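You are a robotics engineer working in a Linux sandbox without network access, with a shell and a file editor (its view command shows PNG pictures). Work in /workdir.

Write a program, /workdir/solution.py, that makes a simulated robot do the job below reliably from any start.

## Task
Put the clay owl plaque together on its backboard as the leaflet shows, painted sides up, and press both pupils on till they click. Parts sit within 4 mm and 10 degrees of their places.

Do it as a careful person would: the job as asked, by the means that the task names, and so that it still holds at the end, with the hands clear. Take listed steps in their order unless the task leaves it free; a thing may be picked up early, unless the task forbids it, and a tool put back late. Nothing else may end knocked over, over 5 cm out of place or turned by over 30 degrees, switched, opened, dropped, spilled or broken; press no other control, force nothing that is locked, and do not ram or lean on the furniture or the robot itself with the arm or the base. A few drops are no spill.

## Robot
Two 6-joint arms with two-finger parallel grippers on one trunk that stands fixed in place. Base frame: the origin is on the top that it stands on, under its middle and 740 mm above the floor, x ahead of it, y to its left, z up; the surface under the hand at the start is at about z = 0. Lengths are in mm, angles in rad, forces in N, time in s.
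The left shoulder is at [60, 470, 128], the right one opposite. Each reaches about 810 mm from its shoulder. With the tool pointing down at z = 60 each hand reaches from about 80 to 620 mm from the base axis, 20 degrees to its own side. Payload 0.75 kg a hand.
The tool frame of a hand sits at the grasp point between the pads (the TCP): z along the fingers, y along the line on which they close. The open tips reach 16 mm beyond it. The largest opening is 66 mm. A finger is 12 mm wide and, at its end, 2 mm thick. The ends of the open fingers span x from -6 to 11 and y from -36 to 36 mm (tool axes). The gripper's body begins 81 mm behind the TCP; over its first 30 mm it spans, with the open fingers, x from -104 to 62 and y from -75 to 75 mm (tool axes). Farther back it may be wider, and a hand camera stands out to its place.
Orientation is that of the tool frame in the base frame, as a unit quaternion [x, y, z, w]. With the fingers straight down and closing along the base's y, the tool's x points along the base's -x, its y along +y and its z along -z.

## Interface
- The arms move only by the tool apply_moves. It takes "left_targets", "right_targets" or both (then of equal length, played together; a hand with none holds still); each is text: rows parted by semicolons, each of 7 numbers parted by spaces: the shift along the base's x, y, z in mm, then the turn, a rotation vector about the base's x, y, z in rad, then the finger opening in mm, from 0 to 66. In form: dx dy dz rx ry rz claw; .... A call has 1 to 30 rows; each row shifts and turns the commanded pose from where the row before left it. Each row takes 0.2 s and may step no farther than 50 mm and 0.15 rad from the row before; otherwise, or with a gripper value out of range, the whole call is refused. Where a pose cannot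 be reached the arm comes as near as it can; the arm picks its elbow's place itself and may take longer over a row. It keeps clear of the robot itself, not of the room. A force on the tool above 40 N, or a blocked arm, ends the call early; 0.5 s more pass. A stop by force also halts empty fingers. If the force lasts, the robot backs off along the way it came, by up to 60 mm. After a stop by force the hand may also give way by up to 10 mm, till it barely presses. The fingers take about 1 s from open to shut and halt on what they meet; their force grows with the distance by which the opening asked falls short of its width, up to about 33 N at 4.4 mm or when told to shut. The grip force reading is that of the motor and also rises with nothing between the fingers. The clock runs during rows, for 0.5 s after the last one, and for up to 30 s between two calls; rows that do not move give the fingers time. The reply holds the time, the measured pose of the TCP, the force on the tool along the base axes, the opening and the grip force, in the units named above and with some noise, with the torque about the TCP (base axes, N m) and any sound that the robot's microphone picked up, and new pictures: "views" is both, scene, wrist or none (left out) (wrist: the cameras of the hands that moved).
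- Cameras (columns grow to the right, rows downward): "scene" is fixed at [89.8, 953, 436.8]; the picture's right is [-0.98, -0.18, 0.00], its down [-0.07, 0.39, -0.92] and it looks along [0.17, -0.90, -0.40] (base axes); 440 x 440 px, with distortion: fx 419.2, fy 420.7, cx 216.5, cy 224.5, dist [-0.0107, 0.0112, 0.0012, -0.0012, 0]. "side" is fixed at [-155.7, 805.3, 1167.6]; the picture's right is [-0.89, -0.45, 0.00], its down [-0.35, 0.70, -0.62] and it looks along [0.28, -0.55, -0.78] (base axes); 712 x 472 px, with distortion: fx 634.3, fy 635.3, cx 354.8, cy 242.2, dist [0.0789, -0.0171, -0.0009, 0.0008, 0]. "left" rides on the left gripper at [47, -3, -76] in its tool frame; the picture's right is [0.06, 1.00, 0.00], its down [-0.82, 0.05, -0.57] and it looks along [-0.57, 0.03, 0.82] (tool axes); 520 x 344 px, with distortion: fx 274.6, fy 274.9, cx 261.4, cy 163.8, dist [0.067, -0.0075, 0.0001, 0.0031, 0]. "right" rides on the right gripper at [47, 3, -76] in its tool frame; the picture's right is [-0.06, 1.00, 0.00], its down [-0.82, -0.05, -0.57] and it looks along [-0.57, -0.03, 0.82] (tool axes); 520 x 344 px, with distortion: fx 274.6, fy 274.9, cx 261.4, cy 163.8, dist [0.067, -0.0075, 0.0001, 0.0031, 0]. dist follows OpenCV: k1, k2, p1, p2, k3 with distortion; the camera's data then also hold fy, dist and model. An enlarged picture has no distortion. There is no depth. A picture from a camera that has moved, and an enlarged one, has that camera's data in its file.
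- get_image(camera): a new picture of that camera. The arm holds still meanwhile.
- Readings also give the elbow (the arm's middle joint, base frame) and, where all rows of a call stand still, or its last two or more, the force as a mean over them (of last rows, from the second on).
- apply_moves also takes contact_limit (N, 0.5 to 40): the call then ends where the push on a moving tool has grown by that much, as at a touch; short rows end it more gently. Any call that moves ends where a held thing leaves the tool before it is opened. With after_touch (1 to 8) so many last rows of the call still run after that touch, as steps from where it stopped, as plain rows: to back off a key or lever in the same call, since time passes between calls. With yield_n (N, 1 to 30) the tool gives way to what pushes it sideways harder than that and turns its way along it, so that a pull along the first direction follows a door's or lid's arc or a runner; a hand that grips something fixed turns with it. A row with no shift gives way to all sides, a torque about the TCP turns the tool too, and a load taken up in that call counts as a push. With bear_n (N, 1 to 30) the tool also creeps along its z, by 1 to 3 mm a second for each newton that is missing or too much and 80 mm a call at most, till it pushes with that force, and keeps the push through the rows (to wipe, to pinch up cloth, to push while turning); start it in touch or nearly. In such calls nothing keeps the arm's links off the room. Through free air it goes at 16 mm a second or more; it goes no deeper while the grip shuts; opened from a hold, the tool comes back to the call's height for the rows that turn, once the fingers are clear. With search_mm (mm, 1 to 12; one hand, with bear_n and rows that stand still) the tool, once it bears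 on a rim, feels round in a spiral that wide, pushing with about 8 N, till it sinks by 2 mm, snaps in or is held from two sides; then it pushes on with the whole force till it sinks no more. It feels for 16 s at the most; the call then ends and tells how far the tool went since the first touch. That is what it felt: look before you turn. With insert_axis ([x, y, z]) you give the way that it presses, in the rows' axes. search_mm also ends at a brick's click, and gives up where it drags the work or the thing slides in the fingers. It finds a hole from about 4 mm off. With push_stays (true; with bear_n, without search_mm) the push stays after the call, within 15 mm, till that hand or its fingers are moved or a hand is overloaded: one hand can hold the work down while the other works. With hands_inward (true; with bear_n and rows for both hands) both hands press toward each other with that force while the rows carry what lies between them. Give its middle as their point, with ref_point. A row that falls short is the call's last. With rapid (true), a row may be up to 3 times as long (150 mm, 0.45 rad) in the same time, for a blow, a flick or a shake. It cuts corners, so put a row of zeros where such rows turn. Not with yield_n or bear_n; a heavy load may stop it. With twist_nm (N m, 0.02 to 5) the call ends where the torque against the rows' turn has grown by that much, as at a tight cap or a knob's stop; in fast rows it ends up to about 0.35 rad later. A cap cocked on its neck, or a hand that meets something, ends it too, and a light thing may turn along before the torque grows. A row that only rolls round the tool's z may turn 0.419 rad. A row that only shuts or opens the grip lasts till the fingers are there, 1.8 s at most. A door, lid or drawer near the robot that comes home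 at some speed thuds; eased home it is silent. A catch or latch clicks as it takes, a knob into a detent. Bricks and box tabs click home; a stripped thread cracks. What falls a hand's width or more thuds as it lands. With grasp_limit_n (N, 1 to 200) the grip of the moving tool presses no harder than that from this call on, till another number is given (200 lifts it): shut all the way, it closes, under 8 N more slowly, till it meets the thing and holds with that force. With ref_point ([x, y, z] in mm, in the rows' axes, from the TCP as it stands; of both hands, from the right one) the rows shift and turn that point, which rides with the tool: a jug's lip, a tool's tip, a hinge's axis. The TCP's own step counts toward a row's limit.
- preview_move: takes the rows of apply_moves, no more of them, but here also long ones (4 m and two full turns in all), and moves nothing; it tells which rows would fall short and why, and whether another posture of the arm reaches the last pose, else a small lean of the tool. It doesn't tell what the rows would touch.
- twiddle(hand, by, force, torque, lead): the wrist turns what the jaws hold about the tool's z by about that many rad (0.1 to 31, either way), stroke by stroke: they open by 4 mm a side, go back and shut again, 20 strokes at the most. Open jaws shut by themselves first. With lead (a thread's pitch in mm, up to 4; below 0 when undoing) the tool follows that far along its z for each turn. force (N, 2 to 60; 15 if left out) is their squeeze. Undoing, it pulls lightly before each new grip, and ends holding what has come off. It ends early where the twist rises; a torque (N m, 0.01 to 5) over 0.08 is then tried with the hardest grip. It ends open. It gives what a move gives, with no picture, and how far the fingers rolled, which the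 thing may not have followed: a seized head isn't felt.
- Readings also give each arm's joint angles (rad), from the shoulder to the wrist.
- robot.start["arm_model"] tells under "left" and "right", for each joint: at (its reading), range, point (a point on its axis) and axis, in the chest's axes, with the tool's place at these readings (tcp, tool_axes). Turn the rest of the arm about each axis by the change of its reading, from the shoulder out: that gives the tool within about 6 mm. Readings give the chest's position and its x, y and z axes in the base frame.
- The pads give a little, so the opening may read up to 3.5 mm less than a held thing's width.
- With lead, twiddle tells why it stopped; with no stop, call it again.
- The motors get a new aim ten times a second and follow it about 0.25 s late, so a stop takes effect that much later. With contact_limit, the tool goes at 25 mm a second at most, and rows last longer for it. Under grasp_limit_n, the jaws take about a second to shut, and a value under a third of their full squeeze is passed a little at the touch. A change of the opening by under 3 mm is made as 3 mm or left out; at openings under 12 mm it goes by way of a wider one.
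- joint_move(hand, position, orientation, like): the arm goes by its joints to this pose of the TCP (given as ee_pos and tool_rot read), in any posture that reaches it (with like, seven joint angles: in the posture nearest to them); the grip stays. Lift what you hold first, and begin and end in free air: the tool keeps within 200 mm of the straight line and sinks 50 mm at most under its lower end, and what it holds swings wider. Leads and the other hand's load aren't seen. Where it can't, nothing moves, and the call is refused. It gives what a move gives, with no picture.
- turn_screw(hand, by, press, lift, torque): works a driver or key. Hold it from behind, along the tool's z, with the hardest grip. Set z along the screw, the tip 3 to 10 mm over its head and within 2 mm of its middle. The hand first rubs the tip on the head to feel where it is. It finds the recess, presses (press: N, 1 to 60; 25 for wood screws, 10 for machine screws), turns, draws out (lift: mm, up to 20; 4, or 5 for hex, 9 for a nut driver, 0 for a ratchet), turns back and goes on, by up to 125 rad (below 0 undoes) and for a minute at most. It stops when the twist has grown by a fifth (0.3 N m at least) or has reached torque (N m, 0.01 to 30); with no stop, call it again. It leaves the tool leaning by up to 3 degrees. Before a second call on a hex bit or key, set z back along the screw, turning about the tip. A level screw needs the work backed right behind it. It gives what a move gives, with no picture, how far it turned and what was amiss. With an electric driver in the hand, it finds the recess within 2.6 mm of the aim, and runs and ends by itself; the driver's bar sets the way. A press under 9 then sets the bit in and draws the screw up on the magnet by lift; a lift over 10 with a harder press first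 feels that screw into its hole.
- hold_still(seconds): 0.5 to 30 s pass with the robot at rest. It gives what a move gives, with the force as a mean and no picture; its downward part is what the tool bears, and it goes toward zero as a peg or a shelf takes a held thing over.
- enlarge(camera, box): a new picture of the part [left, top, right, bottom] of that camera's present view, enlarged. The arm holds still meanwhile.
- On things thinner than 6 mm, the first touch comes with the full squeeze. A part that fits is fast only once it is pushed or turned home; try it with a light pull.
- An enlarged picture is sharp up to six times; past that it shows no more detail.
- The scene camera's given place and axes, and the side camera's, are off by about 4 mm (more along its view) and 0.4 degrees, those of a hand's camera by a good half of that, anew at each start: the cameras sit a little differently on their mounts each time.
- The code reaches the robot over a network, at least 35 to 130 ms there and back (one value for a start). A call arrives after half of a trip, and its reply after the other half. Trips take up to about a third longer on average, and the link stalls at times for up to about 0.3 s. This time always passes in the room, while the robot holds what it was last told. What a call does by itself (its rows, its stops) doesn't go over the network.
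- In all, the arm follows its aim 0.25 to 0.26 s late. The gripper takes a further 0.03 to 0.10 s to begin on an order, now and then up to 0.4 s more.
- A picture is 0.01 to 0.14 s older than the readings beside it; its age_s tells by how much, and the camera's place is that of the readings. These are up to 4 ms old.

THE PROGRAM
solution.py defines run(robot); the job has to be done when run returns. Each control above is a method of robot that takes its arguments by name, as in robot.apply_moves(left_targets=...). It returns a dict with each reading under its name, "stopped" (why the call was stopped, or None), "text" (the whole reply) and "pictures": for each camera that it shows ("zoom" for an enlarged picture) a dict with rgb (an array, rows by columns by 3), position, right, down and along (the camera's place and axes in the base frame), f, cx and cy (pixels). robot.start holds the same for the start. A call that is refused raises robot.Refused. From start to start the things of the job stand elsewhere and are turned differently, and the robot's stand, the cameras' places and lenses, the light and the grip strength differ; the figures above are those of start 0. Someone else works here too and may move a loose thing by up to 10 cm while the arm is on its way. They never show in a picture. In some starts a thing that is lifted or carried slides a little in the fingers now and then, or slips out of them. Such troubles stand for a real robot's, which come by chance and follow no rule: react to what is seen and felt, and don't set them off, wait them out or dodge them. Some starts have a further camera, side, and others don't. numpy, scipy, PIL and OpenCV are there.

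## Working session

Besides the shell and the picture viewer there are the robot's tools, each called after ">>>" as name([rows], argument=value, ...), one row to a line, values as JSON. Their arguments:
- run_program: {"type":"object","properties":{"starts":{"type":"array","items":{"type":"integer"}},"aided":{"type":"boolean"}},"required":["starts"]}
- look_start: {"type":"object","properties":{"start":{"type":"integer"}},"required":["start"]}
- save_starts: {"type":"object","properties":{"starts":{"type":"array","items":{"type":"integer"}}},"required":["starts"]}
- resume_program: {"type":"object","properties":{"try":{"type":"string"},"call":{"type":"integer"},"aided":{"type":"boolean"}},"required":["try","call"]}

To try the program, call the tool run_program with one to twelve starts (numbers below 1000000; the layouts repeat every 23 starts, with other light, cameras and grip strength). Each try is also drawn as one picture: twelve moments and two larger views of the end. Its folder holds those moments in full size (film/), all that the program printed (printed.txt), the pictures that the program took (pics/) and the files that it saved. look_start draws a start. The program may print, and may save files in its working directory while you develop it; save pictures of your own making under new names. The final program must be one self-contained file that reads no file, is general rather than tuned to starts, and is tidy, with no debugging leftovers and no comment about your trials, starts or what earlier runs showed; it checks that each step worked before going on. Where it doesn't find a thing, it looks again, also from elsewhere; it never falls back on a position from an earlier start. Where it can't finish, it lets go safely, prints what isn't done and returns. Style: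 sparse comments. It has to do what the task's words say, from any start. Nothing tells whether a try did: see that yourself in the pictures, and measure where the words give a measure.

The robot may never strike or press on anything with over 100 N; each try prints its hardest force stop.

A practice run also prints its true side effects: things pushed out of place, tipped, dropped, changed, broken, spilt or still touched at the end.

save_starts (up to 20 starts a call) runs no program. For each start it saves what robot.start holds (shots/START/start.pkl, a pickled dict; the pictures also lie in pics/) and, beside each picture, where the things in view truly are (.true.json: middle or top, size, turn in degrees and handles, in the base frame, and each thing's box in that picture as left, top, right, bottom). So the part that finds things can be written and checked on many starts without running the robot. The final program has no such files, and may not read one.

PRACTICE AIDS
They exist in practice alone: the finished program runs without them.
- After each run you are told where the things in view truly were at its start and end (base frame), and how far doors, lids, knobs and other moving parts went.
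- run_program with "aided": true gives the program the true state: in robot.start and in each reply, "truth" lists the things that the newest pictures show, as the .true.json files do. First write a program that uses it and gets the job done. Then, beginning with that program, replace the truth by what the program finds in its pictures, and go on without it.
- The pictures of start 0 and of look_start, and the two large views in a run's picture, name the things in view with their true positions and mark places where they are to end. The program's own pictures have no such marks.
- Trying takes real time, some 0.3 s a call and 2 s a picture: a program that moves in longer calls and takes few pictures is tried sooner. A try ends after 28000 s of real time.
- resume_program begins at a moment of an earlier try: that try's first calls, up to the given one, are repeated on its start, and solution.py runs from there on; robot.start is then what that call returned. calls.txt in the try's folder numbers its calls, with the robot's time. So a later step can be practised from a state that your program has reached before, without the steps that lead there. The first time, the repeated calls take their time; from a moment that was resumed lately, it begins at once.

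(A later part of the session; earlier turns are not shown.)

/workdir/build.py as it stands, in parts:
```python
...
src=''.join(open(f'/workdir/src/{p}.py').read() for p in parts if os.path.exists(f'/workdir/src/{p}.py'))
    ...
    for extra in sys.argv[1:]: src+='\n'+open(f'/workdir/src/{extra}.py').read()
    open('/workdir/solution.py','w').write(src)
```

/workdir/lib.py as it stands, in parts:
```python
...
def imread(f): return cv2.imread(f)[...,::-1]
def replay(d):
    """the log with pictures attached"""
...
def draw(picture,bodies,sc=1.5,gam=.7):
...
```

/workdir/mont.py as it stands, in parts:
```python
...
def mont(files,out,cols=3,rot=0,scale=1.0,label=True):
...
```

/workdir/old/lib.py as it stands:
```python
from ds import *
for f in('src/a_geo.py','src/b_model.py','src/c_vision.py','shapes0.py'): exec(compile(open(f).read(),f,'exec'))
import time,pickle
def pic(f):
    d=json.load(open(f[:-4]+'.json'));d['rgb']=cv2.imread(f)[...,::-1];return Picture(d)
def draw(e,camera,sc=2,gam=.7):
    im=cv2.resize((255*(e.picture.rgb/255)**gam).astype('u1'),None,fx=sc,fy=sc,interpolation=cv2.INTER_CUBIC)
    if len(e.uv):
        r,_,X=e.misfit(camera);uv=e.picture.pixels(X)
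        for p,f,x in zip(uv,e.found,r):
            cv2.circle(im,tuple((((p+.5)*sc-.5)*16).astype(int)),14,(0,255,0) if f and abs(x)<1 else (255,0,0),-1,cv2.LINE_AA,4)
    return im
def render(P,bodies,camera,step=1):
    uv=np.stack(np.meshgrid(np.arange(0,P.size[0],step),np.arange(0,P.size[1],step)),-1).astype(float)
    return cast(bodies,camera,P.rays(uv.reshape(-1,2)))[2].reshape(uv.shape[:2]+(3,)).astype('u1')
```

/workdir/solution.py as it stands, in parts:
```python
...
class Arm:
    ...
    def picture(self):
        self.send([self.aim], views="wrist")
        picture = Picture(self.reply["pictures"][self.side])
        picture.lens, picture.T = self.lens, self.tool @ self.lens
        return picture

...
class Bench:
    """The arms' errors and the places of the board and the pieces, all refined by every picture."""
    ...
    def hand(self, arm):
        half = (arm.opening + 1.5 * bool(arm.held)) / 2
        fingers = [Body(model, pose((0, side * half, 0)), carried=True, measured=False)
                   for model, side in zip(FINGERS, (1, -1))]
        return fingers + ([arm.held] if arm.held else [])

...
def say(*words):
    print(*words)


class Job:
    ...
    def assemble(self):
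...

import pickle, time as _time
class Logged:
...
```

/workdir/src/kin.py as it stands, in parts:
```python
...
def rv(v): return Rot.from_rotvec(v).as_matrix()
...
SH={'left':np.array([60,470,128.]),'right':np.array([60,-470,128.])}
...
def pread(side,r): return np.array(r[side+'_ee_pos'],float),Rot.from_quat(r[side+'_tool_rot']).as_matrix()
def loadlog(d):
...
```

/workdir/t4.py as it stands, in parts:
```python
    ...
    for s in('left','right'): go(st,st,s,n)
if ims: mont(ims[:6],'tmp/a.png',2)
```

```bash
cd /workdir; wc -l src/?_*.py; grep -v "look . \[\]" runs/012_start1/printed.txt | head -90 | cut -c1-130
```

```text
   88 src/a_geo.py
   51 src/b_model.py
  244 src/c_vision.py
  174 src/d_shapes.py
  162 src/e_arm.py
  112 src/f_room.py
  170 src/g_find.py
  146 src/h_plan.py
  340 src/i_job.py
 1487 total
  board [334. -16.] 1.0 [ 0.3 -0.3 -0.2 -2.  -0.7  0.3  0.3  0.8  0.4]
  board [337. -14.] 0.98 [ 0.2 -0.5  0.4 -2.7 -2.5 -4.7 -0.1  0.1  1.4]
  board [337. -15.] 1.0 [ 0.2 -0.5  0.3 -2.6 -2.5 -4.5  0.3  0.7  1.1]
  board [340. -11.] 0.99 [-0.4 -0.   0.1  1.8 -2.1  2.6 -0.2 -1.3 -0.7]
  board [342. -11.] 0.96 [-0.6 -0.1 -0.   1.8 -1.9  2.2 -0.6 -0.5 -1.2]
  board [342. -11.] 0.99 [-0.6 -0.1  0.1  1.8 -1.9  2.3 -0.3 -1.  -1.1]
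  found medium right wing [ 375. -168.] 1.0 1.34
  found short left wing [152. -86.] 0.98 1.33
  found pupil [ 155. -155.] 0.89 1.28
  found pupil [ 396. -380.] 1.0 1.41
  found beak [ 247. -325.] 1.0 1.39
  found face [ 451. -300.] 0.94 1.3
  found eye ring [ 341. -376.] 0.87 1.26
  found foot [ 228. -232.] 0.76 1.12
  found short breast piece [ 529. -423.] 0.75 1.07
  found long right wing [ 239. -173.] 0.97 1.4
  found long breast piece [250. 156.] 1.0 1.3
  found eye ring [ 304. -236.] 1.0 1.39
  found long left wing [273. 380.] 0.98 1.39
  found medium left wing [293. 250.] 0.99 1.38
  found head [549. 368.] 0.98 1.34
  found branch [389. 334.] 0.93 1.28
  found medium breast piece [515. 222.] 0.96 1.24
  found medium breast piece [515. 222.] 0.97 1.29
  found short right wing [ 166. -278.] 0.97 1.26
  found foot [ 107. -317.] 0.93 1.27
long breast piece call 37 left tilt 10 open 66.0 
  gripped 54.8 of 56 miss [-0.2 -1.5  0.4]
  hold [-0.6  0.1  0.1  0.  -0.1 -0.3] 183 1.0
  hold [-0.1 -0.   0.2  0.   0.1  0. ] 184 1.0
  hold [ 0.   0.  -0.   0.1 -0.  -0. ] 184 1.0
  sunk True drop 0.0 [ 0.7 -0.7  0.7  0.1 -0.2  0. ] 10.06
  hold [ 0.2  0.  -0.  -0.   0.3  0. ] 154 0.99
  seated [-0.3 -0.5  0.5  0.1  0.2  0.1] 139 1.0
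long left wing call 73 left tilt 0 open 60.0 
  gripped 38.4 of 40 miss [ 0.1  1.  -0.4]
  hold [ 0.  -0.   0.3 -0.  -0.1 -0.4] 179 0.99
  hold [ 0.5  0.   0.8 -0.   4.5  0. ] 171 0.9
  hold [ 0.  -0.   0.   0.1 -0.  -0. ] 163 0.91
  sunk True drop 6.7 [ 0.3  0.5  7.  -0.2 -0.1  0.1] 5.12
  hold [-0.  -0.1  0.4 -0.  -0.3 -0.1] 98 0.97
  seated [ 0.   0.3  0.9  0.2 -0.  -0.1] 139 0.99
long right wing call 108 right tilt 0 open 60.0 
  look r [('backboard', 44, 0.68)]
  gripped 38.8 of 40 miss [-0.6 -2.4  1.4]
  look r [('backboard', 40, 0.78)]
  hold [-0.5 -0.4  0.2 -0.1  0.1 -1.2] 178 0.98
  hold [-0.   0.   0.   0.2 -0.   0. ] 178 0.89
  hold [ 0.   0.  -0.  -0.1 -0.   0. ] 175 0.9
  sunk True drop 10.4 [ 0.3 -0.1 10.4 -0.5  0.3  0.2] 5.13
  look r [('long righ', 129, 0.71)]
  hold [ 0.  0.  0.  0. -0.  0.] 129 0.71
  look r [('long righ', 147, 0.58)]
  seated [ 0.1 -0.5  0.4  0.2  0.2 -0.3] 147 0.58
branch call 141 left tilt 0 open 46.0 
  gripped 25.0 of 26.1 miss [-0.9  0.5 -0.4]
  hold [ 0.4  0.  -0.1  0.5  0.1 -0. ] 247 0.81
  hold [-0.   0.   0.2 -0.  -0.1 -0. ] 244 0.84
  look l [('branch', 251, 0.8)]
  hold [ 0.1 -0.  -0.1  0.   0.1 -0. ] 251 0.8
  sunk False drop 4.1 [ 0.5 -1.4  6.5  0.2  0.2 -0.1] 10.59
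  hold [ 0.1  0.  -0.  -0.1  0.4 -0. ] 257 0.83
  seated [ 0.3 -0.4 -0.1 -0.5 -0.7  0.1] 240 0.88
head call 171 left tilt -10 open 66.0 
  gripped 57.2 of 58.2 miss [-0.9 -0.7  0.4]
  hold [-0.   0.1 -0.   0.6 -0.1  0.1] 157 0.94
  hold [-0.1  0.   0.1 -0.  -0.  -0. ] 149 0.89
  hold [-0.1  0.  -0.  -0.   0.1  0. ] 152 0.91
  sunk True drop 8.9 [ 0.   1.   9.1 -0.  -0.2  0.2] 3.82
  look l [('long left', 41, 0.78)]
  hold [ 0.6  0.2 -0.9  0.3  0.4  0.2] 136 0.9
  look l [('head', 152, 0.7)]
  seated [-0.1  0.3 -0.1  0.8 -0.1  0.2] 152 0.7
medium breast piece call 207 left tilt -10 open 66.0 
  gripped 54.8 of 56 miss [-0.5 -0.3  0.6]
  hold [-0.1  0.  -0.   0.   0.1 -0.2] 204 0.99
  hold [-0.  -0.   0.1 -0.  -0.   0. ] 190 0.99
  look l [('long brea', 25, 0.64)]
  hold [-0.  -0.  -0.   0.1 -0.   0. ] 171 0.92
  sunk False drop 0.3 [ 0.9 -0.5 18.3  0.   0.2  0.1] 8.51
  hold [ 0.  -0.  -0.  -0.1  0.  -0. ] 170 0.95
  look l [('long brea', 55, 0.67)]
  seated [ 0.6  0.1  0.8  0.1 -0.2 -0.9] 99 0.88
medium left wing call 237 left tilt 0 open 60.0 
  gripped 38.4 of 40 miss [-0.5  0.4 -0.4]
  look l [('medium le', 199, 0.79)]
  hold [-0.1  0.2  0.1  0.  -0.1  0. ] 199 0.79
  look l [('long righ', 16, 0.5), ('medium le', 201, 0.76)]
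  hold [-0.1  0.   0.1 -0.3 -0.  -0. ] 201 0.76
  look l [('medium le', 200, 0.78)]
```

View /workdir/runs/012_start1/film.png

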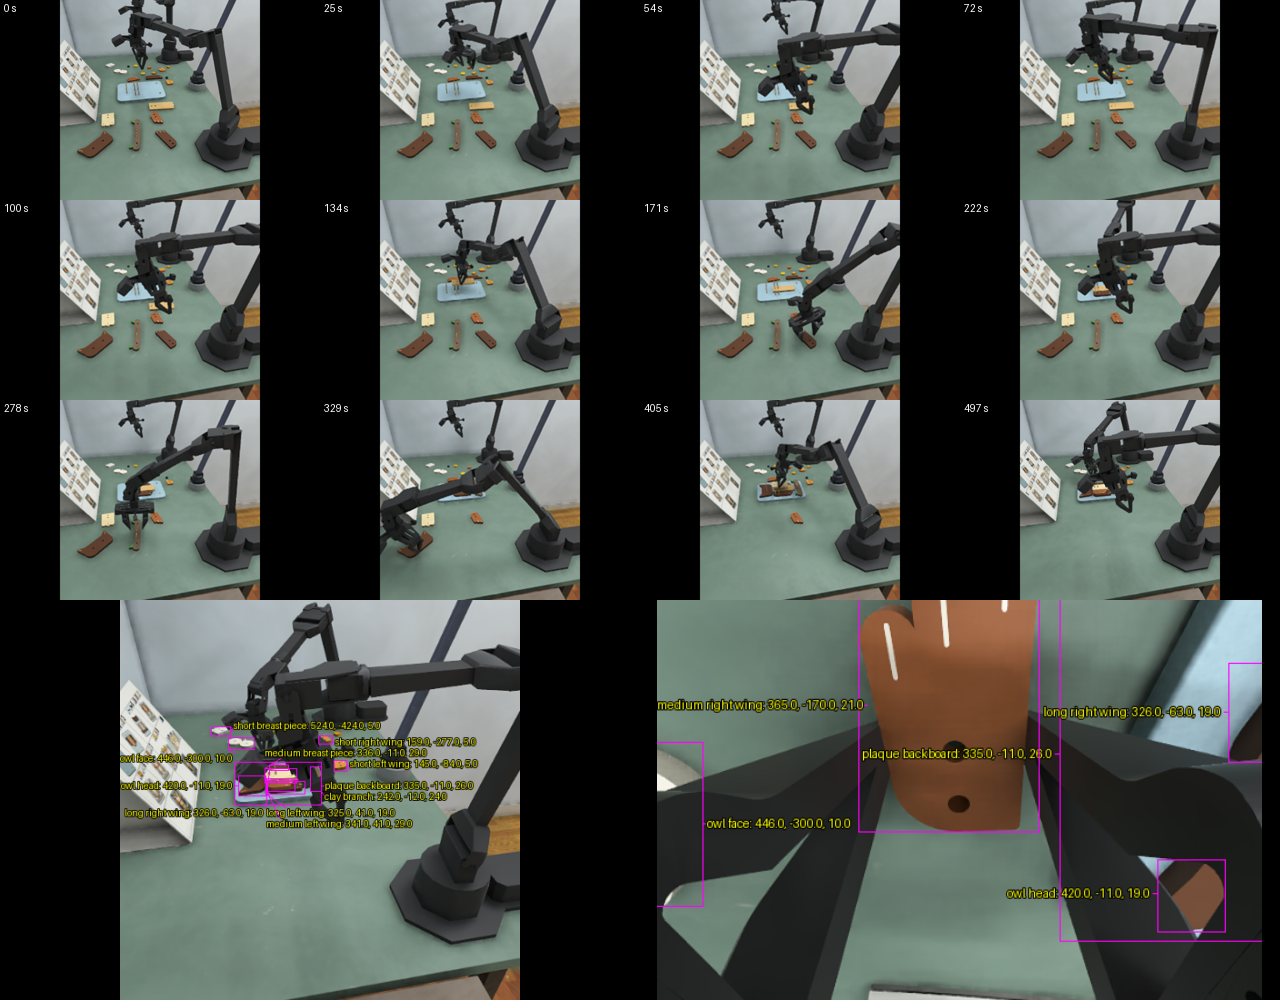

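```bash
cd /workdir && cat > tr.py <<'EOF'
import sys; sys.path.insert(0,'src')
from kin import *
np.set_printoptions(suppress=True,linewidth=200,precision=1,formatter={'float':lambda v:'%5.1f'%v})
L=loadlog(sys.argv[1]);a,b=int(sys.argv[2]),int(sys.argv[3]);cmd={s:pread(s,L[0][3]) for s in SH};last={}
for n,name,kw,r,t in L[1:]:
    if name=='joint_move': cmd[kw['hand']]=np.array(kw['position']),Rot.from_quat(kw['orientation']).as_matrix()
    if name!='apply_moves': continue
    for s in SH:
        if s+'_targets' in kw:
            p,R=cmd[s];p0=p;rows=kw[s+'_targets'].split(';')
            for row in rows:
                v=np.array(row.split(),float);p=p+v[:3];R=rv(v[3:6])@R
            P,Q=pread(s,r)
            if r['stopped']: p,R=P,Q
            cmd[s]=p,R
            if a<=n<=b: print(n,s[0],len(rows),'P' if r['pictures'] else ' ','dcmd',p-p0,'d',P-last.get(s,P),'z %.1f'%P[2],'lag',p-P,'F',np.array(r.get(s+'_mean force',r[s+'_contact_force'])),r[s+'_grip_width'],r['stopped'] or '')
            last[s]=P
EOF
python3 tr.py runs/012_start1 220 234; python3 tr.py runs/012_start1 250 266;python3 tr.py runs/012_start1 54 70
```

```text
220 l 6   dcmd [  3.7  -0.9  41.8] d [ -2.7   0.8  15.8] z 29.4 lag [  7.8  -3.9  29.6] F [ -1.1  -0.6  -9.3] 54.8 
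221 l 1 P dcmd [  0.0   0.0   0.0] d [  0.2   0.0   0.5] z 29.9 lag [  7.6  -3.9  29.1] F [  0.2  -0.4  -8.6] 54.8 
222 l 30   dcmd [-116.1 -150.6  29.4] d [-111.7 -149.8  51.5] z 81.4 lag [  3.3  -4.7   6.9] F [-13.7  18.2  -2.0] 54.8 
223 l 16   dcmd [-55.0 -78.6  21.3] d [-53.7 -79.1  -1.1] z 80.3 lag [  2.0  -4.3  29.3] F [ 13.6 -26.7   0.1] 54.8 
224 l 1 P dcmd [  0.0   0.0   0.0] d [ -0.1   0.1   0.1] z 80.4 lag [  2.1  -4.4  29.2] F [ 13.6 -26.1   0.2] 54.8 
225 l 4   dcmd [  1.3   1.6 -31.9] d [  0.7  -0.8  -8.8] z 71.6 lag [  2.7  -2.0   6.1] F [  2.5  -4.7   4.8] 54.8 
226 l 4   dcmd [  1.1   1.5  -7.9] d [  0.6   1.4  -5.7] z 65.9 lag [  3.2  -2.0   3.9] F [  1.4  -4.3   5.1] 54.8 
227 l 1 P dcmd [  0.0   0.0   0.0] d [  0.0   0.1  -0.4] z 65.5 lag [  3.2  -2.1   4.3] F [  1.1  -3.9   4.6] 54.8 
228 l 3   dcmd [  1.0   0.1  -4.2] d [ -0.3   0.9  -4.8] z 60.7 lag [  4.5  -2.9   4.9] F [  1.4  -4.2   5.0] 54.8 
229 l 3   dcmd [  1.3  -0.6  -2.5] d [  1.0   0.8  -5.4] z 55.3 lag [  4.8  -4.3   7.8] F [ -6.1  10.2   1.2] 54.8 
230 l 3   dcmd [  0.2  -1.3   2.2] d [  0.8  -1.2   1.4] z 56.7 lag [  4.2  -4.4   8.6] F [-11.7  22.4  -2.6] 54.8 
231 l 3   dcmd [  0.0  -0.1  -4.0] d [  0.4  -0.8  -1.6] z 55.1 lag [  3.9  -3.7   6.1] F [ -3.5   5.8   2.4] 54.8 
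232 l 3   dcmd [  0.0  -0.1  -4.0] d [  0.1   0.0  -1.0] z 54.1 lag [  3.8  -3.7   3.1] F [ -0.9   0.3   8.5] 54.8 
233 l 1 P dcmd [  0.0   0.0   0.0] d [ -0.1   0.0  -0.1] z 54.0 lag [  3.9  -3.7   3.2] F [ -0.8  -0.2   8.8] 54.8 
234 l 2   dcmd [  0.0   0.0   0.0] d [  0.1  -0.3  -2.3] z 51.7 lag [  3.8  -3.4   5.5] F [ -1.8   2.2   4.8] 60.8 
250 l 6   dcmd [  3.8  -3.2  35.6] d [ -0.9   1.5  23.0] z 39.6 lag [  6.2  -5.1  12.4] F [  0.3  -0.7  -9.2] 38.4 
251 l 1 P dcmd [  0.0   0.0   0.0] d [  0.2  -0.2   0.2] z 39.8 lag [  6.0  -4.9  12.2] F [  1.9  -2.9  -7.3] 38.4 
252 l 30   dcmd [ 33.9 -132.1  30.7] d [ 36.9 -131.7  36.4] z 76.2 lag [  3.0  -5.3   6.5] F [ -9.3  13.8  -2.7] 38.4 
253 l 17   dcmd [ 19.1 -72.3  -1.1] d [ 20.6 -74.4  -2.6] z 73.6 lag [  1.5  -3.3   8.0] F [ -6.5  10.0  -0.1] 38.4 
254 l 1 P dcmd [  0.0   0.0   0.0] d [  0.0  -0.1  -0.1] z 73.5 lag [  1.5  -3.2   8.1] F [ -2.3   3.5   1.6] 38.4 
255 l 3   dcmd [ -0.7  -1.6  -1.3] d [  0.0  -1.9  -0.5] z 73.0 lag [  0.7  -2.8   7.3] F [ -0.2   0.7   2.6] 38.4 
256 l 4   dcmd [ -0.9   0.3  -9.2] d [ -1.0  -0.7  -5.6] z 67.4 lag [  0.9  -1.9   3.7] F [  2.6  -3.3   5.1] 38.4 
257 l 1 P dcmd [  0.0   0.0   0.0] d [ -0.1   0.1  -0.3] z 67.1 lag [  1.0  -2.0   4.0] F [  2.2  -2.6   5.1] 38.4 
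258 l 3   dcmd [  0.3   0.9  -4.0] d [ -0.2   0.6  -4.5] z 62.6 lag [  1.5  -1.7   4.5] F [  2.8  -2.9   5.4] 38.4 
259 l 3   dcmd [  0.4   0.3  -2.4] d [ -0.3  -0.2  -1.0] z 61.6 lag [  2.2  -1.2   3.1] F [  2.5  -3.4   5.2] 38.4 
260 l 3   dcmd [  0.7   0.5  -1.4] d [ -0.3   0.9  -5.0] z 56.6 lag [  3.2  -1.6   6.6] F [ -2.7   3.4   2.4] 38.4 
261 l 3   dcmd [  1.0  -0.1   2.8] d [ -0.1   0.8   1.0] z 57.6 lag [  4.3  -2.5   8.5] F [-11.9  17.1  -2.0] 38.4 
262 l 3   dcmd [  1.1  -0.9   1.9] d [  0.6  -1.1   1.1] z 58.7 lag [  4.9  -2.4   9.2] F [-11.9  16.2  -1.4] 38.4 
263 l 3   dcmd [  0.5   0.0   0.7] d [  0.9   0.3   0.3] z 59.0 lag [  4.5  -2.7   9.7] F [-10.3  14.6  -1.9] 38.4 
264 l 3   dcmd [ -0.3   0.4  -8.0] d [  1.4  -1.2  -1.8] z 57.2 lag [  2.8  -1.1   3.5] F [ -0.8   0.4   6.0] 38.4 
265 l 3   dcmd [ -0.0  -0.0  -4.0] d [ -0.4   0.3  -0.7] z 56.5 lag [  3.2  -1.4   0.1] F [  2.1  -3.8  13.1] 38.4 
266 l 1 P dcmd [  0.0   0.0   0.0] d [ -0.1   0.1  -0.1] z 56.4 lag [  3.3  -1.5   0.2] F [  1.4  -3.2  12.7] 38.4 
54 l 1 P dcmd [  0.0   0.0   0.0] d [  0.0  -0.1   0.1] z 75.8 lag [  1.4  -3.9   9.6] F [-10.4  21.8  -3.5] 54.8 
55 l 4   dcmd [ -1.7  -4.8  -3.8] d [ -0.6  -4.6  -4.2] z 71.6 lag [  0.4  -4.1  10.0] F [-10.5  23.1  -3.7] 54.8 
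56 l 3   dcmd [ -1.0  -0.3  -5.6] d [ -1.2  -2.4  -2.2] z 69.4 lag [  0.6  -2.0   6.6] F [  2.6  -4.5   4.2] 54.8 
57 l 1 P dcmd [  0.0   0.0   0.0] d [ -0.1   0.1  -0.3] z 69.1 lag [  0.7  -2.1   6.9] F [  2.6  -4.7   4.2] 54.8 
58 l 3   dcmd [  0.1   1.7  -5.3] d [ -0.2   2.3  -8.0] z 61.1 lag [  1.0  -2.7   9.6] F [  4.0  -7.3   3.6] 54.8 
59 l 3   dcmd [ -0.1   0.2  -6.2] d [ -0.3  -0.4  -1.8] z 59.3 lag [  1.2  -2.2   5.2] F [  2.0  -3.0   4.6] 54.8 
60 l 3   dcmd [  0.0  -0.0  -4.0] d [  0.2  -0.5  -3.5] z 55.8 lag [  1.0  -1.7   4.7] F [  2.3  -3.5   5.2] 54.8 
61 l 3   dcmd [  0.0  -0.0  -4.0] d [  0.1   0.4  -4.5] z 51.3 lag [  0.9  -2.2   5.2] F [  2.2  -3.1   4.9] 54.8 
62 l 3   dcmd [  0.0  -0.0  -4.0] d [  0.5  -0.2  -3.6] z 47.7 lag [  0.5  -2.0   4.8] F [  1.3  -2.8   5.0] 54.8 
63 l 3   dcmd [  0.0  -0.0  -4.0] d [  0.2  -0.2  -5.1] z 42.6 lag [  0.3  -1.9   5.9] F [  2.0  -3.7   4.8] 54.8 
64 l 3   dcmd [  0.0  -0.0  -4.0] d [ -0.3   0.7  -5.9] z 36.7 lag [  0.6  -2.6   7.7] F [  2.3  -4.1   4.2] 54.8 
65 l 3   dcmd [  0.0  -0.0  -4.0] d [  0.0  -0.5  -2.5] z 34.2 lag [  0.6  -2.2   6.2] F [  1.9  -3.6   4.4] 54.8 
66 l 3   dcmd [  0.0  -0.0  -4.0] d [  0.2  -0.2  -3.4] z 30.8 lag [  0.4  -2.0   5.6] F [  1.7  -3.2   4.6] 54.8 
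67 l 3   dcmd [  0.0  -0.0  -3.0] d [  0.3  -0.1  -2.2] z 28.6 lag [  0.1  -1.9   4.8] F [  1.7  -3.0   6.5] 54.8 
68 l 3   dcmd [  0.0  -0.0  -1.5] d [  0.0   0.0  -0.4] z 28.2 lag [  0.1  -2.0   3.7] F [  4.9  -8.9  10.1] 54.8 
69 l 1 P dcmd [  0.0   0.0   0.0] d [  0.1   0.0   0.0] z 28.2 lag [  0.0  -2.0   3.7] F [  4.8  -8.4  10.2] 54.8 
70 l 2   dcmd [  0.0   0.0   0.0] d [ -0.3  -0.3  -0.9] z 27.3 lag [  0.3  -1.7   4.6] F [  3.1  -5.2   6.6] 60.8 
```

```bash
cd /workdir && cat > src/dev.py <<'EOF'
import pickle, time as _time
class Logged:
    """development wrapper: records every call"""
    def __init__(s, robot):
        s._r=robot; s.start=robot.start; s.Refused=robot.Refused; s.n=0
        s.f=open('log.pkl','wb'); s._dump('start',{},robot.start)
    def _dump(s,name,kw,r):
        d={k:v for k,v in r.items() if k!='pictures'}
        d['pictures']={c:{k:v for k,v in p.items() if k!='rgb'} for c,p in (r.get('pictures') or {}).items()}
        pickle.dump((s.n,name,kw,d,_time.time()),s.f); s.f.flush()
    def __getattr__(s,name):
        fn=getattr(s._r,name)
        def call(**kw):
            s.n+=1
            r=fn(**kw); s._dump(name,kw,r); return r
        return call
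_job,_run=Job,run
class Job(_job):
    def __init__(s,robot):
        np.set_printoptions(suppress=True,linewidth=200);super().__init__(Logged(robot))
_update=Bench.update;_looks=[]
def _upd(s,arm,picture,*a,**k):
    if not _looks: _looks.append(open('looks.pkl','wb'))
    def state(): return [(b.kind.name,b.T,b.own,w,int(b.edges),float(b.support)) for w,l in(('board',[s.board]),('mounted',s.mounted),('loose',s.loose),('held',[arm.held])) for b in l if b]
    before=state(),s.doubt.copy(),[x.errors for x in s.arms];r=_update(s,arm,picture,*a,**k)
    pickle.dump((arm.robot.n,arm.side,arm.lens,picture.T,before,state(),a,getattr(arm,'table_tone',None)),_looks[0]);_looks[0].flush();return r
Bench.update=_upd
EOF
cat > rp.py <<'EOF'
# replays a run's log through the code that made it, drawing chosen looks
import sys,os
from lib import replay,imread,mont,np,cv2,draw
d=os.path.abspath(sys.argv[1]);want=[int(x) for x in sys.argv[2:]];L=replay(d);src=open(d+'/solution.py').read();G={}
exec(src[:src.index('import pickle, time')].replace('    print(*words)','    pass'),G);ims=[]
class R:
    class Refused(Exception): pass
    start=L[0][3];n=0
    def __getattr__(s,name):
        def call(**kw):
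            s.n+=1
            if s.n>max(want): mont(ims,'tmp/a.png',3);sys.exit()
            r=L[s.n][3]
            for p in r['pictures'].values(): p['rgb']=imread(p['file'])
            return r
        return call
u=G['Bench'].update
def upd(s,arm,p,*a):
    r=u(s,arm,p,*a)
    if arm.robot.n in want: ims.append(draw(p,s.plaque+s.loose+s.hand(arm),1))
    return r
G['Bench'].update=upd;G['Job'](R()).assemble()
EOF
python3 - <<'EOF'
import sys;sys.path.insert(0,'/workdir/src')
from kin import *
print([l[0] for l in loadlog('/workdir/runs/012_start1') if l[3]['pictures'] and l[0]>100])
EOF
```

```text
[104, 108, 111, 113, 123, 125, 128, 137, 141, 144, 146, 155, 157, 160, 167, 171, 173, 175, 186, 188, 190, 203, 207, 209, 211, 221, 224, 227, 233, 237, 240, 242, 251, 254, 257, 266, 270, 273, 275, 285]
```

```bash
cd /workdir && python3 rp.py runs/012_start1 137 141 160 207 237 254 266 227 203
```

```text
(no output)
```

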